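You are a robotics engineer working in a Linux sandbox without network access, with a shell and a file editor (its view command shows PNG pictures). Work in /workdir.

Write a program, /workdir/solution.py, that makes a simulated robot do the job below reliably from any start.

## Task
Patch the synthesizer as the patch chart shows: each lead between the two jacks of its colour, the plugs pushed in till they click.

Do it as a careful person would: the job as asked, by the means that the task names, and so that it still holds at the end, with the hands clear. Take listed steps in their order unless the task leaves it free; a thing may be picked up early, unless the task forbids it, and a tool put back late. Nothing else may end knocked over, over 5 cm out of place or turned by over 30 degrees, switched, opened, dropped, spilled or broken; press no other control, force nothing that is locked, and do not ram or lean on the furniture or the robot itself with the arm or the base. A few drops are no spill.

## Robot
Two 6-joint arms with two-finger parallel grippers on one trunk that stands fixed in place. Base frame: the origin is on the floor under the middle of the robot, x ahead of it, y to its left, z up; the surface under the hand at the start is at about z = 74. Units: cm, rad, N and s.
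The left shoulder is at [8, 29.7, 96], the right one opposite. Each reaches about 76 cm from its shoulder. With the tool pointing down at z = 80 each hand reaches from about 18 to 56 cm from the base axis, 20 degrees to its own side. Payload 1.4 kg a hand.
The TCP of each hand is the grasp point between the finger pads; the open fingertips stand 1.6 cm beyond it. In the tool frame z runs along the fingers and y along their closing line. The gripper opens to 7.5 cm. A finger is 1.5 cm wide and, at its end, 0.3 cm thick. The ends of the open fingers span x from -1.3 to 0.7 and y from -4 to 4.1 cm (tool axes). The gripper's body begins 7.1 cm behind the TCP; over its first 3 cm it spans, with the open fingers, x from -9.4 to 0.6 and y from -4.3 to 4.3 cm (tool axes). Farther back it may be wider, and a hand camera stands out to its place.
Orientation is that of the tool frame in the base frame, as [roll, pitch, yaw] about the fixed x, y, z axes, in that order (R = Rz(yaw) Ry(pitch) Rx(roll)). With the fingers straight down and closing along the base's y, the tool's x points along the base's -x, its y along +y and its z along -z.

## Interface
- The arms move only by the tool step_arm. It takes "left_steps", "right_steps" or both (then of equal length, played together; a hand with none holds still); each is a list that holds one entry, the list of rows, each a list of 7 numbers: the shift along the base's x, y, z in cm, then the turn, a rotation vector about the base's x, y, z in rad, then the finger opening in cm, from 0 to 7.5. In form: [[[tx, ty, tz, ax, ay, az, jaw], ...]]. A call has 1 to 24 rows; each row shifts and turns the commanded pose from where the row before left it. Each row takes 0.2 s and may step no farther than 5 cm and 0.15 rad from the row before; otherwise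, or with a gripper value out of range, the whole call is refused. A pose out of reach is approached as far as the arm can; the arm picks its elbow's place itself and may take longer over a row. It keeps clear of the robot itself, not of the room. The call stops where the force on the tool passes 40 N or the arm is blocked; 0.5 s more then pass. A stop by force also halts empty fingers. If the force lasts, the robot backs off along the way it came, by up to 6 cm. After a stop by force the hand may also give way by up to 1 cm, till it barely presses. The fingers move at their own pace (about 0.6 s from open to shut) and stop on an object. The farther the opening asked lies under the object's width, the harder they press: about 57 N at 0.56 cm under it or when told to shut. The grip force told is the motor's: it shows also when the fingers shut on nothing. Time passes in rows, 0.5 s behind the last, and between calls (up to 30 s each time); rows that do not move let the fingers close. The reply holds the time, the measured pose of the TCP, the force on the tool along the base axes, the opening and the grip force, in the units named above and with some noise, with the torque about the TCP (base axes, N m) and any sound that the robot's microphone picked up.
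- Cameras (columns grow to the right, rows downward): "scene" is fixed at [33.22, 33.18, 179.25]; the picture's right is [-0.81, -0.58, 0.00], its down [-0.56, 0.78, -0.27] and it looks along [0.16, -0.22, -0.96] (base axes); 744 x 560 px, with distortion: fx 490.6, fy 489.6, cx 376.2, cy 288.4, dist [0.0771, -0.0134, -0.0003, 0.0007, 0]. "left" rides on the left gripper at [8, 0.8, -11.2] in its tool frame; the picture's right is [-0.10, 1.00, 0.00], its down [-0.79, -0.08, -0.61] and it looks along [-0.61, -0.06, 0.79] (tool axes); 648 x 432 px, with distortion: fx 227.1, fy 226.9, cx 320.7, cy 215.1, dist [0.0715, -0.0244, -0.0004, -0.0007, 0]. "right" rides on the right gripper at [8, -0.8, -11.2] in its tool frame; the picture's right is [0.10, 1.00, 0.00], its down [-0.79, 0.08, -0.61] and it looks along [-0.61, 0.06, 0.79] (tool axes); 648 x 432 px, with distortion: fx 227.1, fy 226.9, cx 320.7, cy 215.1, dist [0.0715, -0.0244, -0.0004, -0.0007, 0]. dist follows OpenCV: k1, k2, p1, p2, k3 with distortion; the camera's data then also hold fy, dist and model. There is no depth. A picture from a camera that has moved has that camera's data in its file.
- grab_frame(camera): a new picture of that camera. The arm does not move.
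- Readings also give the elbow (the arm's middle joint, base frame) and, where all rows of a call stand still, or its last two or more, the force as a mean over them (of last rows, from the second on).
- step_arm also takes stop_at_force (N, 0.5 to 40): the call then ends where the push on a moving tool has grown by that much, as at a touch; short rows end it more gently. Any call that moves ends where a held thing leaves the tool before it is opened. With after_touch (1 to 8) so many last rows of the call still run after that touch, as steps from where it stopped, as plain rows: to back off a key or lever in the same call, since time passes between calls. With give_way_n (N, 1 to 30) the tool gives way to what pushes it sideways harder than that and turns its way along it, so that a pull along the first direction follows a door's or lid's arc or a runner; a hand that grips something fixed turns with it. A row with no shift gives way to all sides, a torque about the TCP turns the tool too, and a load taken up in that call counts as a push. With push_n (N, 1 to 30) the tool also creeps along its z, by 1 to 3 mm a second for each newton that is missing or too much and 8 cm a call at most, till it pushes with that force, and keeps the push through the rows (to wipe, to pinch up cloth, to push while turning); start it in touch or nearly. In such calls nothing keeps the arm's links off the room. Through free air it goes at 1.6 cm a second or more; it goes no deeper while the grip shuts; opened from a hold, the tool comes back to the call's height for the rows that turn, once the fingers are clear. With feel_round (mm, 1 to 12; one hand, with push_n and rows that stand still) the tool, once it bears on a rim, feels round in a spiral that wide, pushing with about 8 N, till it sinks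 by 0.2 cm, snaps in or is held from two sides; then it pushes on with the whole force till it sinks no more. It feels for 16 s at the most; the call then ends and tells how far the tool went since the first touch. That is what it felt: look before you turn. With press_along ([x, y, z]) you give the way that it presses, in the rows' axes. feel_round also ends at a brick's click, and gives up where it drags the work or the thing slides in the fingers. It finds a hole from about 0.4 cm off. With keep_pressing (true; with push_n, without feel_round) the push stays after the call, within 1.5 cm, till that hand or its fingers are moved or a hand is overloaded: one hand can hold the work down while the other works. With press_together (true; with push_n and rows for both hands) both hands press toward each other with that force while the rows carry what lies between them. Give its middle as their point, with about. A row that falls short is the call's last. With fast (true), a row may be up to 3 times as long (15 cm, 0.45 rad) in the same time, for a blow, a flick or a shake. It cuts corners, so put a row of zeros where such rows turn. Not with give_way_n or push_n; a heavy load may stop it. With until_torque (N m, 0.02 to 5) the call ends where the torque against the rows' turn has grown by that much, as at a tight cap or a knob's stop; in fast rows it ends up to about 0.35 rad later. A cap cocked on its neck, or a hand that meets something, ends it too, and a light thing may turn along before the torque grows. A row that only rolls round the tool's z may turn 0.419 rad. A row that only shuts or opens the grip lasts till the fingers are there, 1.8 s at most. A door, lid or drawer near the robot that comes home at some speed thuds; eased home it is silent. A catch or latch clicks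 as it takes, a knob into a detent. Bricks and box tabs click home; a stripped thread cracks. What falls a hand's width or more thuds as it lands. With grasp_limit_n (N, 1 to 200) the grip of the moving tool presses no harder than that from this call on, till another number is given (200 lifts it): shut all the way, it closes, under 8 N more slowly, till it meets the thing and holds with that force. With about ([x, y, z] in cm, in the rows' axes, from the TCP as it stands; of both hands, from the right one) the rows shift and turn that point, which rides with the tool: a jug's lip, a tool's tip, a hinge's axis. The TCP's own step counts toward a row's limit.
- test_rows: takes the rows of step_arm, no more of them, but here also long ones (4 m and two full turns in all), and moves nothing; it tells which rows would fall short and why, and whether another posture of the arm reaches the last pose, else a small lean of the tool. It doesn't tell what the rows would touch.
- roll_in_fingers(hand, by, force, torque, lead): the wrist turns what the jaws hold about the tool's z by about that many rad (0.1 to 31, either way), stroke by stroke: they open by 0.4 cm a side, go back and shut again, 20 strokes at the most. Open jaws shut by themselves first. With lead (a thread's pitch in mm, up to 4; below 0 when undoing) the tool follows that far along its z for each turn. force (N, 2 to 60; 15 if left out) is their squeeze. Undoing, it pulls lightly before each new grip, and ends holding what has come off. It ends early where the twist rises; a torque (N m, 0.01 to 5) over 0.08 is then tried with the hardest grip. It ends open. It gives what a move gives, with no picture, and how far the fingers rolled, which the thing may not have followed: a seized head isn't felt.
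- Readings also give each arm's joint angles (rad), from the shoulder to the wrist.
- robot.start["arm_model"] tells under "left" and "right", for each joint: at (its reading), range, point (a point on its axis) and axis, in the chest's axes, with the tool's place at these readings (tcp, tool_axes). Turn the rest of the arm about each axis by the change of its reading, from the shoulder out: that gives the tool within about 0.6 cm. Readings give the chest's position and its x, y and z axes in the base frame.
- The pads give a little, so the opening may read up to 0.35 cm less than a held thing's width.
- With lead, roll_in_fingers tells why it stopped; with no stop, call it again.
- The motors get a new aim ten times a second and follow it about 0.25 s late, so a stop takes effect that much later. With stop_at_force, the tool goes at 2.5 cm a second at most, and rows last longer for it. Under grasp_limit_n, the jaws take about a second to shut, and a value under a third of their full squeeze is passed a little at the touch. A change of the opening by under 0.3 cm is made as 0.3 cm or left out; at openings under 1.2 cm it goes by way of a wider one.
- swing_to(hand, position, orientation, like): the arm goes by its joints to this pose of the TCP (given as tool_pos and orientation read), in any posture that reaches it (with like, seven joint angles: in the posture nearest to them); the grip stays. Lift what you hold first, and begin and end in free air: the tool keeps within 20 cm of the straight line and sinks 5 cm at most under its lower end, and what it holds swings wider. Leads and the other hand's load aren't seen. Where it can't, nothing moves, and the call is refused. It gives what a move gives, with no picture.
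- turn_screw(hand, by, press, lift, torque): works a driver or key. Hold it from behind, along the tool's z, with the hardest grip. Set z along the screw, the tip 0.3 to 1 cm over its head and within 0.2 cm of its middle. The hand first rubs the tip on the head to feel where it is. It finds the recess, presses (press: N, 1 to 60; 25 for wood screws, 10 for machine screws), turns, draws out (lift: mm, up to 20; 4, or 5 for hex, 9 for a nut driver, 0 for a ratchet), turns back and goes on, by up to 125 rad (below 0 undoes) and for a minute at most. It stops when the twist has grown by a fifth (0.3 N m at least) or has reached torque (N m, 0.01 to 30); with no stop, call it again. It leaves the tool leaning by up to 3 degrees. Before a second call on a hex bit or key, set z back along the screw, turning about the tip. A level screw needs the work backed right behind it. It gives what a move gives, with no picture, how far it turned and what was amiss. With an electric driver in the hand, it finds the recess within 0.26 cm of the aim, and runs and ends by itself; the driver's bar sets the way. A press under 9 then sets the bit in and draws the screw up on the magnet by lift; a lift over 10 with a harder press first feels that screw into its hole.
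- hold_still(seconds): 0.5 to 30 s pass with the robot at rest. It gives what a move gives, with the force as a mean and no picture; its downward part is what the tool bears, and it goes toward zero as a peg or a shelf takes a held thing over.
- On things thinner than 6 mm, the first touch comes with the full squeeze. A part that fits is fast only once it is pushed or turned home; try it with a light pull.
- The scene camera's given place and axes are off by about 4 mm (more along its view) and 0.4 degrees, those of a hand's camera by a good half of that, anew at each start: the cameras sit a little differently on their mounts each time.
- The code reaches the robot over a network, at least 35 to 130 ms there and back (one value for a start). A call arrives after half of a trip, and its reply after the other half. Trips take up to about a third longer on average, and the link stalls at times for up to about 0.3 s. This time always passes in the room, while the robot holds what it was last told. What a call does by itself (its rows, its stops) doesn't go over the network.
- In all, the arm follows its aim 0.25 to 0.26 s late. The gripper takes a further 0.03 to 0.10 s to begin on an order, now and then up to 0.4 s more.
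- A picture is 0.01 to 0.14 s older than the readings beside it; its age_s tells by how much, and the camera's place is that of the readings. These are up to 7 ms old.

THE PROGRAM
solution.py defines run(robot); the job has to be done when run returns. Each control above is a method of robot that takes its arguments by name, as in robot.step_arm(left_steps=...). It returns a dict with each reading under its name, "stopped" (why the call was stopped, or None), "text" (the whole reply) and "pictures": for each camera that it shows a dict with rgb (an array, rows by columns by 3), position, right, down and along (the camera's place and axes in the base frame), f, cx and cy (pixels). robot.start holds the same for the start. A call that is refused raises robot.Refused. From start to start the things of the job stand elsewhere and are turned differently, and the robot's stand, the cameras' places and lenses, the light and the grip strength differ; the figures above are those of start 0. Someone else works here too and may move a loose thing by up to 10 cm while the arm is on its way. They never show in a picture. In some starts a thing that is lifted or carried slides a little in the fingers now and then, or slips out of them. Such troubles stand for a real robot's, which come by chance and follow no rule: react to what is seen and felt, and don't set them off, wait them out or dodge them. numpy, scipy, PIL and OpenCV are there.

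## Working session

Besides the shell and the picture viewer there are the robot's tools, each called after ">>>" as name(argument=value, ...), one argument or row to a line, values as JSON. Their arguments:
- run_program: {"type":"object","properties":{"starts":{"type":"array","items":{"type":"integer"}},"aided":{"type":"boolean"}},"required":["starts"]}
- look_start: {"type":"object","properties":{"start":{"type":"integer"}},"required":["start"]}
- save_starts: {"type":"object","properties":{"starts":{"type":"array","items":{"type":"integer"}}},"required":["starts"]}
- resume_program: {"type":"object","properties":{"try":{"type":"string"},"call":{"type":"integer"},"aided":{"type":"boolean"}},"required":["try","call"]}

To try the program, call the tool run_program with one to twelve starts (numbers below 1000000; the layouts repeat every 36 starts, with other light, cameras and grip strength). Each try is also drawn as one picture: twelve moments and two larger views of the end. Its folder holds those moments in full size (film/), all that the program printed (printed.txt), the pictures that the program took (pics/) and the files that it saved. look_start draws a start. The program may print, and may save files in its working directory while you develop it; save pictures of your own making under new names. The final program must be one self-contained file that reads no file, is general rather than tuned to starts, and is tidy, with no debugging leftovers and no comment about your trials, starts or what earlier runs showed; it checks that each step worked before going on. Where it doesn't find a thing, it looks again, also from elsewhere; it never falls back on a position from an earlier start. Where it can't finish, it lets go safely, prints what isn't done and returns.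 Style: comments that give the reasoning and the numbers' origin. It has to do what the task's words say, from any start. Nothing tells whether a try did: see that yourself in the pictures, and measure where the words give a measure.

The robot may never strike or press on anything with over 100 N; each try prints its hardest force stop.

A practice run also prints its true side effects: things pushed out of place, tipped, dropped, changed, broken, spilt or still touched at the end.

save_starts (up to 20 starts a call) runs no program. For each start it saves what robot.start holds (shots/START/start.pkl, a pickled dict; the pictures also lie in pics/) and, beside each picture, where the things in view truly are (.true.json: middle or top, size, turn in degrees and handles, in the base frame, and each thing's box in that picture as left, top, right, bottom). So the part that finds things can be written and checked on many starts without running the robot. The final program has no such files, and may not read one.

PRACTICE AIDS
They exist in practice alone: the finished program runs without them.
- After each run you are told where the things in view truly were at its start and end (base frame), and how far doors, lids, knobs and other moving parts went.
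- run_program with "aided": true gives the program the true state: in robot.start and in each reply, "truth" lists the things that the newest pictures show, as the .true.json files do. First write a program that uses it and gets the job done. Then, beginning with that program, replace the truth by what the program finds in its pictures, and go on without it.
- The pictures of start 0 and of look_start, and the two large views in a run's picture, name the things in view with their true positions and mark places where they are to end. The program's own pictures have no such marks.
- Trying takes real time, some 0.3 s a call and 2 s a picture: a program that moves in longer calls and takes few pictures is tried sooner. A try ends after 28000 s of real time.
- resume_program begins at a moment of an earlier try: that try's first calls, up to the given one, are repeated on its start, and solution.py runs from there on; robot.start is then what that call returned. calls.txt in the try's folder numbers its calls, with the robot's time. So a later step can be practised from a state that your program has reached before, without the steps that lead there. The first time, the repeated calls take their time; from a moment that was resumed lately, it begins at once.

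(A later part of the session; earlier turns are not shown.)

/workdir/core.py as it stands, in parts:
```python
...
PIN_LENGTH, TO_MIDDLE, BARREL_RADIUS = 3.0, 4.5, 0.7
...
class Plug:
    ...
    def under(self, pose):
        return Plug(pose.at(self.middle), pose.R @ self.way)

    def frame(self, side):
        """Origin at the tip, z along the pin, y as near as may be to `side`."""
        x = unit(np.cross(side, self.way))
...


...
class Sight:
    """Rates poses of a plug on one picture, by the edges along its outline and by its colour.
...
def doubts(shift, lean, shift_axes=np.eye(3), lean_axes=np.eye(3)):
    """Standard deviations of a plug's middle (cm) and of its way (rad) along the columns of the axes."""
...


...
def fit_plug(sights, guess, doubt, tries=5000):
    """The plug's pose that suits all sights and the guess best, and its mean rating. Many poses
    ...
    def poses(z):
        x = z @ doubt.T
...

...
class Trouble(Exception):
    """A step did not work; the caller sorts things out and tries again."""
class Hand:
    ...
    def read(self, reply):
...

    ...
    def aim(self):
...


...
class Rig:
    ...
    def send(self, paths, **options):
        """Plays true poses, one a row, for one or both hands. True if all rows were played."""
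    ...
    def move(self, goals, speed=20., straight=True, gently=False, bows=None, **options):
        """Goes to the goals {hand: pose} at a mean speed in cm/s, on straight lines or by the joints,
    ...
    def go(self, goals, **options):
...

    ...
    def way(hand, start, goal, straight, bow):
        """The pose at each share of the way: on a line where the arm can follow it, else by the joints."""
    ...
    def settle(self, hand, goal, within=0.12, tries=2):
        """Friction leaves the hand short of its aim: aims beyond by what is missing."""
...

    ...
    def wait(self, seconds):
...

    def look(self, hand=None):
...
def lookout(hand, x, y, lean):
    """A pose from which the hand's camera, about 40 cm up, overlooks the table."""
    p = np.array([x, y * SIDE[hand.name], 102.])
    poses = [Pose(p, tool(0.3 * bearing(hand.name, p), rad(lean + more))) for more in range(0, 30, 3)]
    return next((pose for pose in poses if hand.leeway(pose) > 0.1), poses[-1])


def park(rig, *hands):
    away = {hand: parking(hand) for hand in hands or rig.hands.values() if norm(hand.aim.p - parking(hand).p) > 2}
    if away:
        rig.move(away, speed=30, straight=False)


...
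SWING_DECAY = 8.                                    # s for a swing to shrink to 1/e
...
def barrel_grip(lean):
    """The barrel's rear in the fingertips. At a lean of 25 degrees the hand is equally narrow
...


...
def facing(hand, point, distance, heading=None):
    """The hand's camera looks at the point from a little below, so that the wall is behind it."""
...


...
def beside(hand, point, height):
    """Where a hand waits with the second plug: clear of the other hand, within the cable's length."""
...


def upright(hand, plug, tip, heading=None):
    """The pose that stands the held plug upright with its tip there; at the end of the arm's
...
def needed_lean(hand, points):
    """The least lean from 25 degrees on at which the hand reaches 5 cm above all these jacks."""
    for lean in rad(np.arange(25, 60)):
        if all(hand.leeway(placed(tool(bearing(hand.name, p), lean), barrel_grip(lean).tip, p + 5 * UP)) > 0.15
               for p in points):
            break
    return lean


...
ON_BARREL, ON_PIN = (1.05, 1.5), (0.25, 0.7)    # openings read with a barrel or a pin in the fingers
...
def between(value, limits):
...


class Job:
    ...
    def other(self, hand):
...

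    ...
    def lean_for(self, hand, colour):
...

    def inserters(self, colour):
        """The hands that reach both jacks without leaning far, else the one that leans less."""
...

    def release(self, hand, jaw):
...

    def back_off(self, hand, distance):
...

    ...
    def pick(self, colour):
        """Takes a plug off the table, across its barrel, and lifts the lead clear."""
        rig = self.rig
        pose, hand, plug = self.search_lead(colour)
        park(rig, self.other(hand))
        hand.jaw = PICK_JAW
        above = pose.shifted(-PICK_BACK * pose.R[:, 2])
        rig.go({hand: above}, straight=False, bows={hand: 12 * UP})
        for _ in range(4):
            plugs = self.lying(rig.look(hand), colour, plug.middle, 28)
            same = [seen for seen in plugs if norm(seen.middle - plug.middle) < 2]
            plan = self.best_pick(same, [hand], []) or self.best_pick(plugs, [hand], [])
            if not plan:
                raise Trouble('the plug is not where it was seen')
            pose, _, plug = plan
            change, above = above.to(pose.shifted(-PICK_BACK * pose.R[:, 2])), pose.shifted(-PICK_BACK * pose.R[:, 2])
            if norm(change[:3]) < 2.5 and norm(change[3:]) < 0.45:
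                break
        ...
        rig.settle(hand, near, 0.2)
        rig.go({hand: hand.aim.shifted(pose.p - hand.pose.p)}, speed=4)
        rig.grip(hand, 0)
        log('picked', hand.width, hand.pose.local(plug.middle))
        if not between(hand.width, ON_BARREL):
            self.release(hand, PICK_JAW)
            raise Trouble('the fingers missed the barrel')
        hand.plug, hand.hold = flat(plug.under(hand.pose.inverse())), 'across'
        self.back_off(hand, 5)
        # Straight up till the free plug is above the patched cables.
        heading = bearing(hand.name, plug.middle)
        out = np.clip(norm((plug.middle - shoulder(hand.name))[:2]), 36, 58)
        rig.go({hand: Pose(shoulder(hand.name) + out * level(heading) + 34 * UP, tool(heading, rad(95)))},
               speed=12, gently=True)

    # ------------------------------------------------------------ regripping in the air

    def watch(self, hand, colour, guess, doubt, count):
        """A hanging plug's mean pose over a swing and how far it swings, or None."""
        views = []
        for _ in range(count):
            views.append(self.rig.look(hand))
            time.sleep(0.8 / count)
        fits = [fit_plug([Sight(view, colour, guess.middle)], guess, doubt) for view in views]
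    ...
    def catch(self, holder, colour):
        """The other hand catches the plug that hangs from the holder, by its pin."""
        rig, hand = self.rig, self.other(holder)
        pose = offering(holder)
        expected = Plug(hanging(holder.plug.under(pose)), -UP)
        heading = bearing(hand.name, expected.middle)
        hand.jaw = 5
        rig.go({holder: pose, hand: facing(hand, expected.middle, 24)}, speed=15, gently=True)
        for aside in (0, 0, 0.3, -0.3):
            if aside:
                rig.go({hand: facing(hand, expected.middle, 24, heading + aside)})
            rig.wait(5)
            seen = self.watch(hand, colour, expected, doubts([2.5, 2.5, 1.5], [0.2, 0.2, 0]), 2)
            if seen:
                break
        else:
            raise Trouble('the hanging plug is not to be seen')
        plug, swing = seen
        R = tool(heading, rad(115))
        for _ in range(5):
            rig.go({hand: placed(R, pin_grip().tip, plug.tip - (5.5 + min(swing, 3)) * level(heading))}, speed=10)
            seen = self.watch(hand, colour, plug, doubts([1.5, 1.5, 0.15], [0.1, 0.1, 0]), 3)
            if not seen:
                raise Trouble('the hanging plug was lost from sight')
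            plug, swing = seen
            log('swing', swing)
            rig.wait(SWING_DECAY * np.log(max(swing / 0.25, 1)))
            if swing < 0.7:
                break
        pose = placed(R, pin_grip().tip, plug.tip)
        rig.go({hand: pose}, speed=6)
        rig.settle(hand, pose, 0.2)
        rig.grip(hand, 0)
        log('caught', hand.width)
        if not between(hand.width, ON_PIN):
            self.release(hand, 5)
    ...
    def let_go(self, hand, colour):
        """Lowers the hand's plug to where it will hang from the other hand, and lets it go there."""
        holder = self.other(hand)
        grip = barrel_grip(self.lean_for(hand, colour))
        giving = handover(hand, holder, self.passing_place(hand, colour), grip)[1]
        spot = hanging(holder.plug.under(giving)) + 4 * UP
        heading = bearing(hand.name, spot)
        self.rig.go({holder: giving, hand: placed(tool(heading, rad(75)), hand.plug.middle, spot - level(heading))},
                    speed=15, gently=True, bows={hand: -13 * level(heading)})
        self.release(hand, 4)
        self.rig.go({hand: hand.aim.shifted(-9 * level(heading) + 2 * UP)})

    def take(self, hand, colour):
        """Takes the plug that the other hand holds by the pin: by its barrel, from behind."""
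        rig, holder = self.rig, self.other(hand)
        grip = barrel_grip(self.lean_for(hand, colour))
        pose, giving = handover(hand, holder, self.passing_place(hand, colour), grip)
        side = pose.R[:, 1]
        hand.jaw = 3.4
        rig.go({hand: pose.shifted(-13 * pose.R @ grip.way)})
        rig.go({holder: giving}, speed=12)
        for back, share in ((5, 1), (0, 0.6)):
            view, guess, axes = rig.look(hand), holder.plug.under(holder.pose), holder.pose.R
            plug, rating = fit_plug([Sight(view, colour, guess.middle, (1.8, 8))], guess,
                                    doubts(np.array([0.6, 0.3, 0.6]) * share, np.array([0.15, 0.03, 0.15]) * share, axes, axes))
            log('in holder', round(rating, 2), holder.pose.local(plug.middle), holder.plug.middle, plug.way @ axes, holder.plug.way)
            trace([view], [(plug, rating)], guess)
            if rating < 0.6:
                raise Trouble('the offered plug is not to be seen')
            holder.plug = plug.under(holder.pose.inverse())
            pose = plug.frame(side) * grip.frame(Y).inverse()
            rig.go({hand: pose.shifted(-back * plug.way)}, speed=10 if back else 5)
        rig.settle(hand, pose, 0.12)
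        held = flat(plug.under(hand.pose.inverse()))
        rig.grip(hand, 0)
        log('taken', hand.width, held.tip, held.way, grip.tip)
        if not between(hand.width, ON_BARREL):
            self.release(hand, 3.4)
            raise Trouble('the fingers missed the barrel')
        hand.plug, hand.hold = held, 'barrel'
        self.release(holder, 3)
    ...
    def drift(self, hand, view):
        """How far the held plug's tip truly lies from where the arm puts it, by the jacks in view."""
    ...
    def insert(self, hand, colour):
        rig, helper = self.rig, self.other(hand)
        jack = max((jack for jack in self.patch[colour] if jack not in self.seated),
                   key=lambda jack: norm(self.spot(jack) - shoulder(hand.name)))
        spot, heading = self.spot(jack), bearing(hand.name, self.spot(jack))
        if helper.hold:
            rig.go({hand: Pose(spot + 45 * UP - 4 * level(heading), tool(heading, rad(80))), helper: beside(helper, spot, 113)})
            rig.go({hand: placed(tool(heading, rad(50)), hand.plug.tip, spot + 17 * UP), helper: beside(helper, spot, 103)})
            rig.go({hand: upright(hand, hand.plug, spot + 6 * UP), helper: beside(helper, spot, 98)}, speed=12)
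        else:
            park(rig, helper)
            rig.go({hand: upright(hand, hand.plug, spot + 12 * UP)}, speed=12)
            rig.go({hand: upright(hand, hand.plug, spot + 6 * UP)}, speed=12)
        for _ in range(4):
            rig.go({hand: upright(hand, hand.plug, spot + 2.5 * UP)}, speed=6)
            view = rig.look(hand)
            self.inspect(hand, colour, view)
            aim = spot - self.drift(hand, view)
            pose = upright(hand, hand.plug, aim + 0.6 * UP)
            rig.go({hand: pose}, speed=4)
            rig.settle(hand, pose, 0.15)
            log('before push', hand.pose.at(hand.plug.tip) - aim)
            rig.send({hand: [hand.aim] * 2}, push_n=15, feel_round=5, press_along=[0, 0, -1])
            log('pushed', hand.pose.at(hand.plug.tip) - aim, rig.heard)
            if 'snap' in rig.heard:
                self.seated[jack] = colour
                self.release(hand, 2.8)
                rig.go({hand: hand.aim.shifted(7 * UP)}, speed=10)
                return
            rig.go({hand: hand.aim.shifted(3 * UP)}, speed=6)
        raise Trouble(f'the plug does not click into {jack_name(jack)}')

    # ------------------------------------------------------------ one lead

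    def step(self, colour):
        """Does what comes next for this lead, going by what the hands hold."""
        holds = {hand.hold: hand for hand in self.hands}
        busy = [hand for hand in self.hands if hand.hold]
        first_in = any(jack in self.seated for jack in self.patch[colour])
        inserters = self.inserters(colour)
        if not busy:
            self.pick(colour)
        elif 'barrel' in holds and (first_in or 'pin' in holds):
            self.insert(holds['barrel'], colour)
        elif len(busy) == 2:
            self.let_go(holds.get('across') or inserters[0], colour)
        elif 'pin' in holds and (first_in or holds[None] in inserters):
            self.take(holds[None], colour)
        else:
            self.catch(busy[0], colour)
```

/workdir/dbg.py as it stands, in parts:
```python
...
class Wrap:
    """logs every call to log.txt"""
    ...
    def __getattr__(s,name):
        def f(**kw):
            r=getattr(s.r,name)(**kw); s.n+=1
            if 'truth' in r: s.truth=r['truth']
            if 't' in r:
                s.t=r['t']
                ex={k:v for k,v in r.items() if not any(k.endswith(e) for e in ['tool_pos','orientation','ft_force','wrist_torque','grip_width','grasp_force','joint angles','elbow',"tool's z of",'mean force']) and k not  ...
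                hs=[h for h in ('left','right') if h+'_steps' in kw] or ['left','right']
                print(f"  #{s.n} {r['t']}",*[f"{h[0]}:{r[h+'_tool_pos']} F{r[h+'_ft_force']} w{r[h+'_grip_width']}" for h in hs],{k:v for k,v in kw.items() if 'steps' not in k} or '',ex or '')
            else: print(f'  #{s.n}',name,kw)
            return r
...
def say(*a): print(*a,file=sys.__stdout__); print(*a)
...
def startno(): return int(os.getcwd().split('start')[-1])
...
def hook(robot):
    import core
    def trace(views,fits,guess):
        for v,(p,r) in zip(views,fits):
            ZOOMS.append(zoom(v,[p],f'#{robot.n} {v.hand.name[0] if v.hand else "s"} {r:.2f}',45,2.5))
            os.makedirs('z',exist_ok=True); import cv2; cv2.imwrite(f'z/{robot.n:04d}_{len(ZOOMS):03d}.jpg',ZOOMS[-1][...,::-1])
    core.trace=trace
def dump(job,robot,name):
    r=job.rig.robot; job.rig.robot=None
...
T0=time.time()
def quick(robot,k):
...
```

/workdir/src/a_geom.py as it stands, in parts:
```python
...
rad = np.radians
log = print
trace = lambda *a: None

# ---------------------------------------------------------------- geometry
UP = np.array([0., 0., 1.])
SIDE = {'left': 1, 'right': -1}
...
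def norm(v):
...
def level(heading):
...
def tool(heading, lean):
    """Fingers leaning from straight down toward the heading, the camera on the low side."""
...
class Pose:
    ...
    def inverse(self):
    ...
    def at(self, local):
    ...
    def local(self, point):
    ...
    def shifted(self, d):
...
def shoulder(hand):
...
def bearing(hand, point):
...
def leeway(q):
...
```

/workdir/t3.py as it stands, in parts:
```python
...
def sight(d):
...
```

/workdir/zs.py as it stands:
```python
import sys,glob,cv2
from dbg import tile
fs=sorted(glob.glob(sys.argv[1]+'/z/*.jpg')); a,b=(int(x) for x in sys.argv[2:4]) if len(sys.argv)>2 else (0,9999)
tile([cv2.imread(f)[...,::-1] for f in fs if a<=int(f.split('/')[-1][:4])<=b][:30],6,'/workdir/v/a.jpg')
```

View /workdir/v/a.jpg

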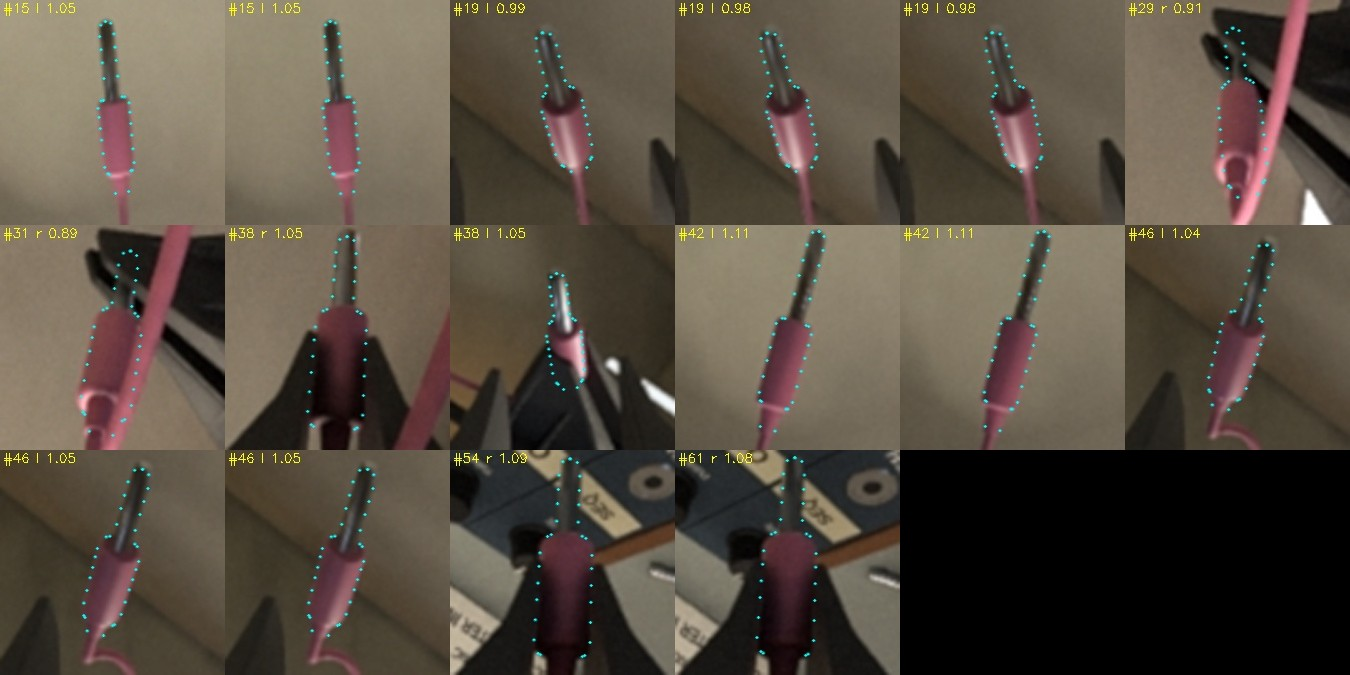

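```bash
cd /workdir && python3 - <<'E'
s=open('src/h_job.py').read()
def rep(a,b,new):
    global s
    i=s.index(a); j=s.index(b,i) if b else len(s); s=s[:i]+new+s[j:]
rep("        self.back_off(hand, 5)\n        # Straight up","    # ------------------------------------------------------------ regripping",'''        self.back_off(hand, 4)

    def lift(self, hand):
        """Straight up, till the free plug is above the patched cables."""
        heading = bearing(hand.name, hand.pose.p)
        out = np.clip(norm((hand.pose.p - shoulder(hand.name))[:2]), 36, 58)
        self.rig.go({hand: Pose(shoulder(hand.name) + out * level(heading) + 34 * UP, tool(heading, rad(95)))})

''')
rep("        hand.jaw = 5\n        rig.go({holder: pose, hand: facing","        plug, swing = seen\n        R = tool",'''        hand.jaw = 5
        if holder.pose.p[2] < 120:
            self.lift(holder)
        rig.go({holder: pose, hand: facing(hand, expected.middle, 24)}, gently=True)
        for aside in (0, 0, 0.3, -0.3):
            if aside:
                rig.go({hand: facing(hand, expected.middle, 24, heading + aside)})
            seen = self.watch(hand, colour, expected, doubts([2.5, 2.5, 1.5], [0.2, 0.2, 0]), 2)
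            if seen:
                break
            rig.wait(5)
        else:
            raise Trouble('the hanging plug is not to be seen')
''')
s=s.replace("            rig.wait(SWING_DECAY * np.log(max(swing / 0.25, 1)))\n","            if swing > 0.3:\n                rig.wait(SWING_DECAY * np.log(swing / 0.25))\n")
s=s.replace("speed=15, gently=True, bows={hand: -13","bows={hand: -13")
rep("        side = pose.R[:, 1]\n        hand.jaw = 3.4","        rig.settle(hand, pose, 0.12)",'''        side, plug = pose.R[:, 1], holder.plug.under(giving)
        hand.jaw = 3.4
        # From straight behind the cable hides the plug in part, so the first look is from the side.
        heading = np.arctan2(plug.way[1], plug.way[0]) + SIDE[hand.name] * rad(35)
        rig.go({hand: facing(hand, plug.middle, 23, heading), holder: giving})
        sights = []
        for back in (5, 0):
            view, guess, axes = rig.look(hand), holder.plug.under(holder.pose), holder.pose.R
            sights.append(Sight(view, colour, guess.middle, (1.8, 8)))
            plug, rating = fit_plug(sights, guess, doubts([0.6, 0.3, 0.6], [0.15, 0.03, 0.15], axes, axes))
            log('in holder', round(rating, 2), holder.pose.local(plug.middle), holder.plug.middle, plug.way @ axes, holder.plug.way)
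            trace([sight.view for sight in sights], [(plug, rating)] * 2, guess)
            if rating < 0.6:
                raise Trouble('the offered plug is not to be seen')
            pose = plug.frame(side) * grip.frame(Y).inverse()
            rig.go({hand: pose.shifted(-back * plug.way)}, speed=12 if back else 5, bows={hand: -0.4 * back * plug.way})
''')
rep("            park(rig, helper)\n","        for _ in range(4):\n            rig.go({hand: upright",'''            rig.go({hand: upright(hand, hand.plug, spot + 11 * UP), helper: beside(helper, spot + 12 * SIDE[helper.name] * Y, 106)})
''')
s=s.replace("            rig.go({hand: upright(hand, hand.plug, spot + 6 * UP), helper: beside(helper, spot, 98)}, speed=12)\n","            rig.go({hand: upright(hand, hand.plug, spot + 6 * UP), helper: beside(helper, spot, 98)})\n")
s=s.replace("spot + 2.5 * UP)}, speed=6)","spot + 2.5 * UP)}, speed=10)")
s=s.replace('''push_n=15, feel_round=5, press_along=[0, 0, -1])
            log('pushed', hand.pose.at(hand.plug.tip) - aim, rig.heard)
''','''push_n=22, feel_round=5, press_along=[0, 0, -1])
            log('pushed', hand.pose.at(hand.plug.tip) - aim, rig.heard)
            if 'snap' not in rig.heard and hand.pose.at(hand.plug.tip)[2] < aim[2] - 1:
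                rig.send({hand: [hand.aim] * 12}, push_n=30, press_along=[0, 0, -1])
                log('pushed again', hand.pose.at(hand.plug.tip) - aim, rig.heard)
''')
s=s.replace("    # ------------------------------------------------------------ one lead",'''    def unplug(self, colour):
        """Draws a lead's first plug again: its second one can be caught only while it hangs."""
        rig, hand = self.rig, self.inserters(colour)[0]
        jack = next(jack for jack in self.patch[colour] if jack in self.seated)
        grip, spot = barrel_grip(self.lean_for(hand, colour)), self.spot(jack) - PIN_LENGTH * UP
        park(rig, self.other(hand))
        hand.jaw, hand.plug = 3, grip
        rig.go({hand: upright(hand, grip, spot + 20 * UP)}, straight=False, bows={hand: 8 * UP})
        rig.go({hand: upright(hand, grip, spot + 6 * UP)})
        pose = upright(hand, grip, spot - self.drift(hand, rig.look(hand)))
        rig.go({hand: pose}, speed=5)
        rig.settle(hand, pose, 0.15)
        rig.grip(hand, 0)
        if not between(hand.width, ON_BARREL):
            self.release(hand, 3)
            raise Trouble('the fingers missed the barrel')
        hand.hold = 'barrel'
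        del self.seated[jack]
        rig.go({hand: hand.aim.shifted(7 * UP)}, speed=3)

    # ------------------------------------------------------------ one lead''')
s=s.replace('''        if not busy:
            self.pick(colour)
''','''        if not busy:
            (self.unplug if first_in else self.pick)(colour)
''')
s+='''
    def recover(self):
        """Finds out what the hands still hold and takes them clear of the work."""
        rig = self.rig
        rig.wait(1)
        for hand in self.hands:
            if not (hand.hold and hand.width > ON_PIN[0]):
                self.release(hand, max(hand.jaw, 3))
            back = 0 if hand.hold or hand.pose.p[2] < 95 else 7
            pose = hand.pose.shifted(np.clip(92 - hand.pose.p[2], 0, 8) * UP - back * hand.pose.R[:, 2])
            if hand.leeway(pose) > 0.02:
                rig.move({hand: pose}, speed=8)

    def patch_lead(self, colour):
        troubles = 0
        while not all(jack in self.seated for jack in self.patch[colour]):
            try:
                mark(self, colour)
                self.step(colour)
            except Trouble as trouble:
                print(f'{colour} lead: {trouble}')
                troubles += 1
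                if troubles > 4:
                    raise
                self.recover()
'''
open('src/h_job.py','w').write(s)
s=open('src/a_geom.py').read()
s=s.replace("trace = lambda *a: None\n","trace = mark = lambda *a: None\n")
open('src/a_geom.py','w').write(s)
s=open('src/g_plan.py').read()
s=s.replace("p + 5 * UP)) > 0.15","p + 5 * UP)) > 0.35").replace("if hand.leeway(pose) > 0.1), poses[-1])\n\n\ndef needed","if hand.leeway(pose) > 0.2), poses[-1])\n\n\ndef needed")
open('src/g_plan.py','w').write(s)
s=open('src/f_calib.py').read()
s=s.replace("rig.move(away, speed=30, straight=False)","rig.move(away, speed=30, straight=False, bows={hand: max(0, 112 - hand.aim.p[2]) * 0.6 * UP for hand in away})")
open('src/f_calib.py','w').write(s)
s=open('dbg.py').read()
s=s.replace("    core.trace=trace\n","    core.trace=trace; core.mark=lambda job,c: dump(job,robot,c)\n")
s=s.replace("ex={k:v for","ex={k[:40]:str(v)[:130] for")
open('dbg.py','w').write(s)
E
./build.sh; grep -n "def needed_lean" -A8 core.py
cat > solution.py <<'E'
import sys; sys.path.insert(0,'/workdir')
from dbg import *
from core import *
ORD={0:['pink','yellow'],2:['white','blue'],3:['green','purple'],4:['red','orange'],6:['yellow','white'],7:['orange','pink']}
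def run(robot):
    k=startno(); robot=Wrap(robot); hook(robot); job=quick(robot,k)
    try:
        for c in ORD[k]: job.patch_lead(c)
    except Trouble as e: say('gave up',e); return
    park(job.rig); job.rig.look(); say('done',robot.t,round(time.time()-T0))
E
```

```text
1021:def needed_lean(hand, points):
1022-    """The least lean from 25 degrees on at which the hand reaches 5 cm above all these jacks."""
1023-    for lean in rad(np.arange(25, 60)):
1024-        if all(hand.leeway(placed(tool(bearing(hand.name, p), lean), barrel_grip(lean).tip, p + 5 * UP)) > 0.35
1025-               for p in points):
1026-            break
1027-    return lean
1028-
1029-
```

>>> run_program(
  starts=[0,2,3,4,6,7],
)

```text
start 0: the program ran to its end; ended at 232 s after 145 calls; force stops 0; side effects: none; picture: runs/021_start0/film.png
truly, at the start (base frame, cm): red patch lead middle [48.6, -35.2, 74.3]; red plug middle [45.8, -26.0, 74.7], turned -27.0 degrees; red plug middle [49.9, -25.7, 74.7], turned -56.0 degrees; yellow patch lead middle [42.4, 32.2, 74.3]; yellow plug middle [38.0, 23.0, 74.7], turned -39.0 degrees; yellow plug middle [42.0, 22.0, 74.7], turned -95.0 degrees; green patch lead middle [67.8, -30.3, 74.3]; green plug middle [63.2, -21.3, 74.7], turned -14.0 degrees; green plug middle [67.3, -20.2, 74.7], turned -57.0 degrees; blue patch lead middle [27.7, 27.2, 74.3]; blue plug middle [26.3, 17.2, 74.7], turned -74.0 degrees; blue plug middle [30.5, 17.5, 74.7], turned -17.0 degrees; pink patch lead middle [39.9, -32.1, 74.3]; pink plug middle [37.7, -22.1, 74.7], turned -26.0 degrees; pink plug middle [41.9, -22.1, 74.7], turned -30.0 degrees; purple patch lead middle [48.9, 34.4, 74.3]
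truly, at the end (base frame, cm): red patch lead middle [48.6, -35.2, 74.3]; red plug middle [45.8, -26.0, 74.7], turned -47.0 degrees; red plug middle [49.9, -25.7, 74.7], turned -68.0 degrees; yellow patch lead middle [42.4, 32.2, 74.3]; yellow plug middle [38.0, 23.0, 74.7], turned -39.0 degrees; yellow plug middle [42.0, 22.0, 74.7], turned -95.0 degrees; green patch lead middle [67.8, -30.3, 74.3]; green plug middle [63.2, -21.3, 74.7], turned -14.0 degrees; green plug middle [67.3, -20.2, 74.7], turned -57.0 degrees; blue patch lead middle [27.7, 27.2, 74.3]; blue plug middle [26.3, 17.2, 74.7], turned -74.0 degrees; blue plug middle [30.5, 17.5, 74.7], turned -17.0 degrees; pink patch lead middle [49.1, 4.6, 83.4]; pink plug middle [52.0, 6.1, 79.8], turned -45.0 degrees; pink plug middle [51.4, 1.7, 79.8], turned 166.0 degrees; purple patch lead middle [48.9, 34.4, 74.3]
gave up a move fell short (out of reach)

start 2: the program ran to its end; ended at 92 s after 62 calls; force stops 0; side effects: patch white plug b is still touched; picture: runs/021_start2/film.png
truly, at the start (base frame, cm): red patch lead middle [47.5, -32.6, 74.3]; red plug middle [45.0, -22.8, 74.7], turned -121.0 degrees; red plug middle [49.2, -22.6, 74.7], turned -22.0 degrees; yellow patch lead middle [38.9, 29.7, 74.3]; yellow plug middle [37.0, 19.7, 74.7], turned -23.0 degrees; yellow plug middle [41.2, 19.8, 74.7], turned -79.0 degrees; green patch lead middle [55.4, -31.0, 74.3]; green plug middle [53.0, -21.1, 74.7], turned -28.0 degrees; green plug middle [57.2, -20.9, 74.7], turned -71.0 degrees; blue patch lead middle [28.4, 32.6, 74.3]; blue plug middle [26.3, 22.7, 74.7], turned -78.0 degrees; blue plug middle [30.5, 22.7, 74.7], turned -21.0 degrees; pink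 patch lead middle [37.2, -32.0, 74.3]; pink plug middle [36.7, -21.9, 74.7], turned -38.0 degrees; pink plug middle [40.9, -22.6, 74.7], turned -33.0 degrees; purple patch lead middle [48.6, 31.5, 74.3]
truly, at the end (base frame, cm): red patch lead middle [47.5, -32.6, 74.3]; red plug middle [45.0, -22.8, 74.7], turned -121.0 degrees; red plug middle [49.2, -22.6, 74.7], turned -22.0 degrees; yellow patch lead middle [38.9, 29.7, 74.3]; yellow plug middle [37.0, 19.7, 74.7], turned -23.0 degrees; yellow plug middle [41.2, 19.8, 74.7], turned -79.0 degrees; green patch lead middle [55.4, -31.0, 74.3]; green plug middle [53.0, -21.1, 74.7], turned -28.0 degrees; green plug middle [57.2, -20.9, 74.7], turned -71.0 degrees; blue patch lead middle [28.4, 32.6, 74.3]; blue plug middle [26.3, 22.7, 74.7], turned -78.0 degrees; pink patch lead middle [37.2, -32.0, 74.3]; pink plug middle [36.7, -21.9, 74.7], turned -88.0 degrees; pink plug middle [40.8, -22.6, 74.7], turned -41.0 degrees; purple plug middle [45.9, 21.7, 74.7], turned -29.0 degrees; purple plug middle [50.0, 21.4, 74.7], turned -84.0 degrees
gave up the offered plug is not to be seen

start 3: the program ran to its end; ended at 55 s after 42 calls; force stops 0; side effects: none; picture: runs/021_start3/film.png
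truly, at the start (base frame, cm): red patch lead middle [50.2, -32.3, 74.4]; red plug middle [47.8, -22.2, 74.7], turned -175.0 degrees; red plug middle [51.6, -22.5, 74.7], turned 177.0 degrees; yellow patch lead middle [40.2, 33.7, 74.3]; yellow plug middle [38.9, 23.6, 74.7], turned -21.0 degrees; yellow plug middle [43.0, 23.9, 74.7], turned -76.0 degrees; green patch lead middle [55.4, -32.4, 74.6]; green plug middle [56.3, -22.5, 74.7], turned 164.0 degrees; green plug middle [60.3, -23.2, 74.7], turned 164.0 degrees; blue patch lead middle [33.4, 27.5, 74.3]; blue plug middle [31.0, 17.6, 74.7], turned -80.0 degrees; blue plug middle [35.2, 17.5, 74.7], turned -23.0 degrees; pink patch lead middle [40.9, -32.3, 74.3]; pink plug middle [38.4, -22.5, 74.7], turned -28.0 degrees; pink plug middle [42.6, -22.3, 74.7], turned -23.0 degrees; purple patch lead middle [50.4, 35.0, 74.3]
truly, at the end (base frame, cm): red patch lead middle [50.2, -32.3, 74.4]; red plug middle [47.8, -22.2, 74.7], turned -175.0 degrees; red plug middle [51.6, -22.5, 74.7], turned 177.0 degrees; yellow patch lead middle [40.2, 33.7, 74.3]; yellow plug middle [38.9, 23.6, 74.7], turned -21.0 degrees; yellow plug middle [43.0, 23.9, 74.7], turned -76.0 degrees; green patch lead middle [55.4, -32.4, 74.6]; green plug middle [56.3, -22.5, 74.7], turned 164.0 degrees; green plug middle [60.3, -23.2, 74.7], turned 164.0 degrees; blue patch lead middle [33.4, 27.5, 74.3]; blue plug middle [31.0, 17.6, 74.7], turned -80.0 degrees; blue plug middle [35.2, 17.5, 74.7], turned -23.0 degrees; pink patch lead middle [40.9, -32.3, 74.3]; pink plug middle [38.4, -22.5, 74.7], turned -28.0 degrees; pink plug middle [42.6, -22.3, 74.7], turned -23.0 degrees; purple patch lead middle [50.4, 35.0, 74.3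]
gave up a move fell short (out of reach)

start 4: the program ran to its end; ended at 44 s after 36 calls; force stops 0; side effects: none; picture: runs/021_start4/film.png
truly, at the start (base frame, cm): red patch lead middle [48.6, -41.9, 75.1]; red plug middle [48.2, -32.0, 74.7], turned 10.0 degrees; red plug middle [51.9, -33.1, 74.7], turned -24.0 degrees; yellow patch lead middle [41.2, 27.4, 74.3]; yellow plug middle [38.3, 17.6, 74.7], turned -30.0 degrees; yellow plug middle [42.5, 17.2, 74.7], turned -85.0 degrees; green patch lead middle [66.1, -29.5, 74.3]; green plug middle [62.3, -20.0, 74.7], turned -19.0 degrees; green plug middle [66.4, -19.3, 74.7], turned -62.0 degrees; blue patch lead middle [30.0, 24.1, 74.3]; blue plug middle [29.1, 14.0, 74.7], turned -72.0 degrees; blue plug middle [33.3, 14.5, 74.7], turned -15.0 degrees; pink patch lead middle [40.8, -38.2, 74.3]; pink plug middle [37.6, -28.5, 74.7], turned -114.0 degrees; pink plug middle [41.9, -28.2, 74.7], turned -16.0 degrees; purple patch lead middle [50.5, 27.2, 74.3]
truly, at the end (base frame, cm): red patch lead middle [48.6, -41.9, 75.1]; red plug middle [48.2, -32.0, 74.7], turned 10.0 degrees; red plug middle [51.9, -33.1, 74.7], turned -24.0 degrees; yellow patch lead middle [41.2, 27.4, 74.3]; yellow plug middle [38.3, 17.6, 74.7], turned -30.0 degrees; yellow plug middle [42.5, 17.2, 74.7], turned -85.0 degrees; green patch lead middle [66.1, -29.5, 74.3]; green plug middle [62.3, -20.0, 74.7], turned -19.0 degrees; green plug middle [66.4, -19.3, 74.7], turned -62.0 degrees; blue patch lead middle [30.0, 24.1, 74.3]; blue plug middle [29.1, 14.0, 74.7], turned -72.0 degrees; blue plug middle [33.3, 14.5, 74.7], turned -15.0 degrees; pink patch lead middle [40.8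, -38.2, 74.3]; pink plug middle [37.6, -28.5, 74.7], turned -114.0 degrees; pink plug middle [41.9, -28.2, 74.7], turned -16.0 degrees; purple patch lead middle [50.5, 27.2, 74.3]
gave up a move fell short (out of reach)

start 6: the program ran to its end; ended at 51 s after 39 calls; force stops 0; side effects: none; picture: runs/021_start6/film.png
truly, at the start (base frame, cm): red patch lead middle [49.0, -34.6, 74.3]; red plug middle [46.6, -25.2, 74.7], turned -16.0 degrees; red plug middle [50.8, -24.8, 74.7], turned -14.0 degrees; yellow patch lead middle [39.7, 35.4, 74.3]; yellow plug middle [38.5, 25.3, 74.7], turned -23.0 degrees; yellow plug middle [42.7, 25.7, 74.7], turned -67.0 degrees; green patch lead middle [56.2, -33.1, 74.3]; green plug middle [55.5, -23.0, 74.7], turned -35.0 degrees; green plug middle [59.7, -23.5, 74.7], turned -79.0 degrees; blue patch lead middle [31.2, 34.5, 74.3]; blue plug middle [29.5, 24.5, 74.7], turned -77.0 degrees; blue plug middle [33.7, 24.6, 74.7], turned -20.0 degrees; pink patch lead middle [39.1, -36.1, 74.3]; pink plug middle [36.5, -26.6, 74.7], turned -22.0 degrees; pink plug middle [40.6, -26.7, 74.7], turned -140.0 degrees; purple patch lead middle [49.2, 32.0, 74.3]
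truly, at the end (base frame, cm): red patch lead middle [49.0, -34.6, 74.3]; red plug middle [46.6, -25.2, 74.7], turned -16.0 degrees; red plug middle [50.8, -24.8, 74.7], turned -14.0 degrees; yellow patch lead middle [39.7, 35.4, 74.3]; yellow plug middle [38.5, 25.3, 74.7], turned -23.0 degrees; yellow plug middle [42.7, 25.7, 74.7], turned -67.0 degrees; green patch lead middle [56.2, -33.1, 74.3]; green plug middle [55.5, -23.0, 74.7], turned -35.0 degrees; green plug middle [59.7, -23.5, 74.7], turned -79.0 degrees; blue patch lead middle [31.2, 34.5, 74.3]; blue plug middle [29.5, 24.5, 74.7], turned -77.0 degrees; blue plug middle [33.7, 24.6, 74.7], turned -20.0 degrees; pink patch lead middle [39.1, -36.1, 74.3]; pink plug middle [36.5, -26.6, 74.7], turned -22.0 degrees; pink plug middle [40.6, -26.7, 74.7], turned -140.0 degrees; purple patch lead middle [49.2, 32.0, 74.3]
gave up a move fell short (out of reach)

start 7: the program ran to its end; ended at 54 s after 39 calls; force stops 0; side effects: none; picture: runs/021_start7/film.png
truly, at the start (base frame, cm): red patch lead middle [44.2, -35.7, 74.3]; red plug middle [41.5, -27.0, 74.7], turned -13.0 degrees; red plug middle [45.7, -26.3, 74.7], turned -9.0 degrees; yellow patch lead middle [31.7, 29.6, 74.3]; yellow plug middle [32.0, 19.4, 74.7], turned -10.0 degrees; yellow plug middle [36.1, 20.4, 74.7], turned -76.0 degrees; green patch lead middle [58.8, -24.1, 74.3]; green plug middle [57.9, -14.0, 74.7], turned -36.0 degrees; green plug middle [62.1, -14.5, 74.7], turned -79.0 degrees; blue patch lead middle [36.4, 40.7, 74.3]; blue plug middle [34.7, 30.8, 74.7], turned -159.0 degrees; blue plug middle [38.8, 30.9, 74.7], turned -4.0 degrees; pink patch lead middle [33.9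, -34.1, 74.3]; pink plug middle [32.7, -24.0, 74.7], turned -35.0 degrees; pink plug middle [36.9, -24.4, 74.7], turned -30.0 degrees; purple patch lead middle [46.9, 28.6, 74.3]
truly, at the end (base frame, cm): red patch lead middle [44.2, -35.7, 74.3]; red plug middle [41.5, -27.0, 74.7], turned -13.0 degrees; red plug middle [45.7, -26.3, 74.7], turned -9.0 degrees; yellow patch lead middle [31.7, 29.6, 74.3]; yellow plug middle [32.0, 19.4, 74.7], turned -10.0 degrees; yellow plug middle [36.1, 20.4, 74.7], turned -76.0 degrees; green patch lead middle [58.8, -24.1, 74.3]; green plug middle [57.9, -14.0, 74.7], turned -36.0 degrees; green plug middle [62.1, -14.5, 74.7], turned -79.0 degrees; blue patch lead middle [36.4, 40.7, 74.3]; blue plug middle [34.7, 30.8, 74.7], turned -159.0 degrees; blue plug middle [38.8, 30.9, 74.7], turned -4.0 degrees; pink patch lead middle [33.9, -34.1, 74.3]; pink plug middle [32.7, -24.0, 74.7], turned -35.0 degrees; pink plug middle [36.9, -24.4, 74.7], turned -30.0 degrees; purple patch lead middle [46.9, 28.6, 74.3]
gave up a move fell short (out of reach)
```

```bash
cd /workdir; cat > lg.sh <<'E'
#!/bin/bash
# compact log: no plain calls
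grep -v -E "grab_frame|^  #[0-9]+ [0-9.]+( [lr]:\[[^]]*\] F\[[^]]*\] w[-0-9.]+)+ *$" $1/log.txt | sed -e 's/np.float64//g; s/array//g; s/  */ /g' | cut -c1-${2:-220}
E
chmod +x lg.sh; ./lg.sh runs/021_start0 | sed -n '1,200p' | tail -50; ./lg.sh runs/021_start6 300| head -8;  ./lg.sh runs/021_start2 | head -30; python3 zs.py runs/021_start2
```

```text
 #79 122.5 r:[51.43, 6.25, 84.36] F[-4.0, -0.9, 8.6] w1.25 {'push_n': 22, 'feel_round': 5, 'press_along': [0, 0, -1]} {'the right tool went since the first touc': '[0.03, -0.35, -0.13]'}
pushed [ 0.52 0.26 -0.64] 
in hand 1.16 [2.32 0.03 4.62] [2.79 0.05 4.33] [ 0.58 -0. 0.81] [0.66 0. 0.75]
drift 8 [ 0.04 -0.13 -0.01]
before push [-0.11 -0.05 0.39]
 #86 145.8 r:[51.51, 6.94, 81.73] F[-1.3, -2.2, 4.5] w1.25 {'push_n': 22, 'feel_round': 5, 'press_along': [0, 0, -1]} {'stopped': 'stopped in row 2 (right hand): it sank and bears again, or is held from two sides; the co
pushed [ 0.2 0.27 -3.18] snap
STATE pink 88 [('left', 'pin'), ('right', None)] t 148.4 real 428
in holder 1.07 [-4.35 -0.05 2.57] [-4.06 -0. 1.23] [ 0.85 0.01 -0.53] [ 0.96 0. -0.29]
in holder 0.98 [-4.29 0.02 2.61] [-4.06 -0. 1.23] [ 0.84 -0.01 -0.54] [ 0.96 0. -0.29]
taken 1.25 [2.18 0. 4.56] [0.53 0. 0.85] [2.31 0. 4.58]
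in hand 0.99 [2.26 0.13 4.71] [2.18 0. 4.56] [0.53 0.02 0.85] [0.53 0. 0.85]
STATE pink 100 [('left', None), ('right', 'barrel')] t 161.1 real 472
in hand 1.12 [2.24 0.07 4.68] [2.26 0.13 4.71] [0.52 0.01 0.86] [0.53 0.02 0.85]
drift 9 [-0.01 -0.02 -0. ]
before push [0. 0.08 0.53]
 #106 173.1 r:[50.99, 2.28, 81.76] F[1.3, 1.9, 6.5] w1.25 {'push_n': 22, 'feel_round': 5, 'press_along': [0, 0, -1]} {'stopped': 'stopped in row 2 (right hand): it sank and bears again, or is held from two sides; the com
pushed [ 0.01 0.02 -3.13] snap
STATE yellow 108 [('left', None), ('right', None)] t 175.7 real 538
 #109 179.1 r:[48.26, -37.42, 110.49] F[4.9, -2.1, 2.5] w2.77 {'right hand out of reach, approached as f': 'row 14 (row 14: joint 4 at its end (1 is at the shoulder); short by 1.1 cm and 0.017 rad)'}
lying yellow [((1.24), ([41.06, 23.63, 74.7 ])), ((1.23), ([37.02, 24.65, 74.7 ]))]
 #113 186.9 l:[38.5, 5.54, 104.76] F[3.1, -1.8, 1.3] w2.7 {'left hand out of reach, approached as fa': 'row 4 (row 4: joint 4 at its end (1 is at the shoulder); short by 1.0 cm and 0.052 rad)'}
yellow lead: a move fell short (out of reach)
 #114 188.5 l:[38.5, 5.57, 104.69] F[2.6, -0.9, 0.0] w2.7 r:[11.19, -50.78, 99.89] F[0.2, -0.7, 0.7] w2.77 {'seconds': 1.0} 
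STATE yellow 117 [('left', None), ('right', None)] t 192.1 real 569
 #118 193.3 l:[39.5, 8.29, 105.29] F[3.1, -1.6, 0.8] w3.0 {'left hand out of reach, approached as fa': 'row 3 (row 3: joint 4 at its end (1 is at the shoulder); short by 1.8 cm and 0.017 rad)'}
lying yellow [((1.22), ([37.07, 24.51, 74.7 ])), ((1.21), ([41.1 , 23.38, 74.7 ]))]
 #121 200.9 r:[39.98, -22.96, 106.89] F[5.9, 1.2, 4.1] w3.08 {'right hand out of reach, approached as f': 'row 7 (row 7: joint 4 at its end (1 is at the shoulder); short by 2.1 cm and 0.035 rad)'}
 #122 201.9 l:[39.53, 8.54, 105.37] F[-0.8, -0.6, -1.7] w2.7 {'left hand out of reach, approached as fa': 'row 2 (row 2: joint 4 at its end (1 is at the shoulder); short by 1.0 cm and 0.035 rad)'}
yellow lead: a move fell short (out of reach)
 #123 203.5 l:[39.54, 8.54, 105.37] F[-0.1, -1.4, -1.7] w2.7 r:[39.99, -22.94, 106.88] F[1.1, 0.4, 0.6] w3.08 {'seconds': 1.0} 
STATE yellow 125 [('left', None), ('right', None)] t 205.5 real 595
 #126 206.7 l:[40.6, 12.39, 106.1] F[1.4, -0.4, -1.3] w3.0 r:[39.66, -26.36, 107.35] F[3.7, 1.0, 1.8] w3.08 {'left hand out of reach, approached as fa': 'row 3 (row 3: joint 4 at its end (1 is at the shoulder); short by 
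lying yellow [((1.16), ([37.14, 24.53, 74.7 ])), ((1.16), ([41.25, 23.72, 74.7 ]))]
 #128 208.6 r:[39.14, -28.43, 107.64] F[4.8, -0.1, 2.9] w3.08 {'right hand out of reach, approached as f': 'row 2 (row 2: joint 4 at its end (1 is at the shoulder); short by 1.3 cm and 0.017 rad)'}
 #129 209.6 l:[40.44, 12.48, 106.27] F[0.5, -0.4, -0.7] w2.7 {'left hand out of reach, approached as fa': 'row 2 (row 2: joint 4 at its end (1 is at the shoulder); short by 0.8 cm and 0.035 rad)'}
yellow lead: a move fell short (out of reach)
 #130 211.1 l:[40.44, 12.48, 106.28] F[0.9, -0.8, -0.6] w2.7 r:[39.14, -28.44, 107.63] F[2.7, -0.3, 2.0] w3.08 {'seconds': 1.0} 
STATE yellow 132 [('left', None), ('right', None)] t 213.1 real 610
lying yellow [((1.15), ([40.7 , 23.86, 74.7 ])), ((1.15), ([36.65, 24.89, 74.7 ]))]
 #136 219.6 l:[33.35, 22.82, 103.83] F[4.7, -0.7, 3.1] w2.7 {'left hand out of reach, approached as fa': 'row 3 (row 3: joint 4 at its end (1 is at the shoulder); short by 0.8 cm and 0.035 rad)'}
yellow lead: a move fell short (out of reach)
 #137 221.2 l:[33.32, 22.81, 103.82] F[2.5, -0.8, 1.4] w2.7 r:[11.99, -50.85, 99.98] F[1.0, 0.1, -0.2] w3.08 {'seconds': 1.0} 
STATE yellow 140 [('left', None), ('right', None)] t 224.9 real 632
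 #141 225.9 l:[33.36, 24.46, 104.26] F[0.7, 0.0, -0.3] w3.0 {'left hand out of reach, approached as fa': 'row 2 (row 2: joint 4 at its end (1 is at the shoulder); short by 1.8 cm and 0.035 rad)'}
lying yellow [((1.18), ([36.96, 24.11, 74.7 ])), ((1.12), ([41.02, 23.17, 74.7 ]))]
 #144 231.2 r:[30.94, -36.45, 106.77] F[1.2, -0.9, -2.0] w3.08 {'right hand out of reach, approached as f': 'row 5 (row 5: joint 4 at its end (1 is at the shoulder); short by 2.1 cm and 0.052 rad)'}
 #145 232.2 l:[33.43, 24.53, 104.39] F[-2.2, -1.1, -2.1] w2.7 {'left hand out of reach, approached as fa': 'row 2 (row 2: joint 4 at its end (1 is at the shoulder); short by 1.0 cm and 0.035 rad)'}
yellow lead: a move fell short (out of reach)
gave up a move fell short (out of reach)
STATE yellow 0 [('left', None), ('right', None)] t 0 real 0
 #1 1.8 l:[28.64, 33.69, 104.22] F[0.9, -0.7, -0.7] w7.49 r:[32.88, -14.99, 103.83] F[-1.0, -0.8, -1.0] w7.49 {'right hand out of reach, approached as f': 'row 6 (row 6: joint 4 at its end (1 is at the shoulder); short by 3.2 cm and 0.052 rad)'}
lying yellow [((1.18), ([44.19, 24.93, 74.7 ])), ((1.16), ([40.03, 24.71, 74.7 ]))]
 #3 3.6 r:[33.27, -16.5, 104.32] F[3.2, 0.8, 1.3] w7.49 {'right hand out of reach, approached as f': 'row 2 (row 2: joint 4 at its end (1 is at the shoulder); short by 1.2 cm and 0.017 rad)'}
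 #4 4.9 l:[28.64, 33.7, 104.21] F[0.0, 0.7, -0.6] w2.77 {'left hand out of reach, approached as fa': 'row 1 (row 1: joint 4 at its end (1 is at the shoulder); short by 0.5 cm and 0.017 rad)'}
yellow lead: a move fell short (out of reach)
 #5 6.4 l:[28.64, 33.7, 104.21] F[-0.2, -0.1, -0.1] w2.77 r:[33.26, -16.5, 104.32] F[2.2, 1.2, 0.4] w7.49 {'seconds': 1.0} 
STATE yellow 7 [('left', None), ('right', None)] t 8.3 real 11
STATE white 0 [('left', None), ('right', None)] t 0 real 0
 #1 1.8 l:[32.34, 31.43, 104.56] F[3.6, 0.5, 2.4] w7.49 r:[32.36, -15.81, 103.85] F[2.9, 1.5, 1.3] w7.49 {'right hand out of reach, approached as f': 'row 6 (row 6: joint 4 at its end (1 is at the shoulder); short by 3.3
lying white [((0.51), ([ 2.35, 44.68, 74.7 ])), ((0.49), ([21.62, -9.89, 74.7 ])), ((0.46), ([ 47.07, -24.62, 74.7 ])), ((0.43), ([ 8.21, 44.5 , 74.7 ]))]
 #3 3.5 r:[32.71, -17.53, 104.26] F[5.1, 1.4, 1.2] w7.49 {'right hand out of reach, approached as f': 'row 2 (row 2: joint 4 at its end (1 is at the shoulder); short by 1.2 cm and 0.017 rad)'}
lying white [((1.04), ([ 32.22, -21.9 , 74.7 ])), ((0.52), ([78.54, 12.57, 74.7 ]))]
 #6 6.9 l:[30.91, 32.17, 106.45] F[-4.1, -1.0, -3.6] w7.49 {'left hand out of reach, approached as fa': 'row 4 (row 4: joint 4 at its end (1 is at the shoulder); short by 1.1 cm and 0.035 rad)'}
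 #7 8.4 r:[32.62, -17.46, 104.36] F[-0.7, -0.4, -1.9] w2.81 {'right hand out of reach, approached as f': 'row 2 (row 2: joint 4 at its end (1 is at the shoulder); short by 0.9 cm and 0.035 rad)'}
white lead: a move fell short (out of reach)
 #8 10.0 l:[30.9, 32.14, 106.47] F[-1.3, 0.0, -1.2] w7.49 r:[32.63, -17.46, 104.36] F[-0.9, -1.2, -1.3] w2.81 {'seconds': 1.0} 
STATE white 10 [('left', None), ('right', None)] t 12.0 real 18
 #11 13.1 l:[30.35, 34.12, 106.76] F[0.2, 0.3, -0.7] w7.49 {'left hand out of reach, approached as fa': 'row 2 (row 2: joint 4 at its end (1 is at the shoulder); short by 2.2 cm and 0.07 rad)'}
lying white [((1.07), ([ 28.23, -23.45, 74.7 ])), ((1.02), ([ 32.35, -23.17, 74.7 ])), ((0.62), ([ 39.76, -41.88, 74.7 ]))]
 #14 15.8 l:[29.64, 35.92, 107.03] F[-0.2, 0.5, -1.0] w7.49 {'left hand out of reach, approached as fa': 'row 2 (row 2: joint 4 at its end (1 is at the shoulder); short by 2.0 cm and 0.052 rad)'}
 #15 17.2 r:[31.47, -23.6, 105.28] F[-4.0, -1.6, -4.1] w2.81 {'right hand out of reach, approached as f': 'row 4 (row 4: joint 4 at its end (1 is at the shoulder); short by 0.7 cm and 0.052 rad)'}
white lead: a move fell short (out of reach)
 #16 18.8 l:[29.65, 35.93, 107.04] F[0.7, 0.0, -1.5] w7.49 r:[31.49, -23.61, 105.3] F[-1.9, -0.6, -1.9] w2.81 {'seconds': 1.0} 
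STATE white 18 [('left', None), ('right', None)] t 20.9 real 31
 #19 21.9 r:[31.59, -24.76, 105.47] F[0.2, 0.7, -0.7] w3.12 {'right hand out of reach, approached as f': 'row 2 (row 2: joint 4 at its end (1 is at the shoulder); short by 2.2 cm and 0.052 rad)'}
lying white [((0.66), ([77.87, 13.14, 74.7 ]))]
lying white [((0.55), ([ 83. , -41.5, 74.7]))]
lying white [((1.05), ([ 28.16, -22.98, 74.7 ])), ((1.01), ([ 32.33, -22.65, 74.7 ]))]
 #28 40.9 l:[38.6, 26.97, 108.08] F[3.5, -0.8, 2.1] w7.49 {'left hand out of reach, approached as fa': 'row 8 (row 8: joint 4 at its end (1 is at the shoulder); short by 1.0 cm and 0.017 rad)'}
lying white [((0.97), ([ 28.02, -23.26, 74.7 ])), ((0.96), ([ 32.12, -22.95, 74.7 ])), ((0.74), ([ 28.23, -34.46, 74.7 ]))]
picked 1.25 [-0. 0.01 1.06]
STATE white 34 [('left', None), ('right', 'across')] t 50.4 real 75
watch [(0.8, ([ 49.04, -9.03, 119.84]), ([ 0.07, -0.11, -0.99])), (0.81, ([ 47.63, -9.31, 119.73]), ([ 0.07, -0.17, -0.98]))]
watch [(0.84, ([ 48.36, -9.16, 119.8 ]), ([-0.1 , -0.01, -1. ])), (0.83, ([ 48.47, -9.29, 119.85]), ([-0.04, -0.06, -1. ])), (0.83, ([ 48.48, -9.29, 119.84]), ([-0.04, -0.06, -1. ]))]
swing 0.34188454195294316
 #43 68.0 l:[43.64, -5.55, 115.72] F[-0.3, 1.0, 1.4] w5.02 r:[46.1, -14.76, 143.75] F[0.0, -0.2, -2.5] w1.22 {'seconds': 2.5040973245837352} 
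caught 0.49
```

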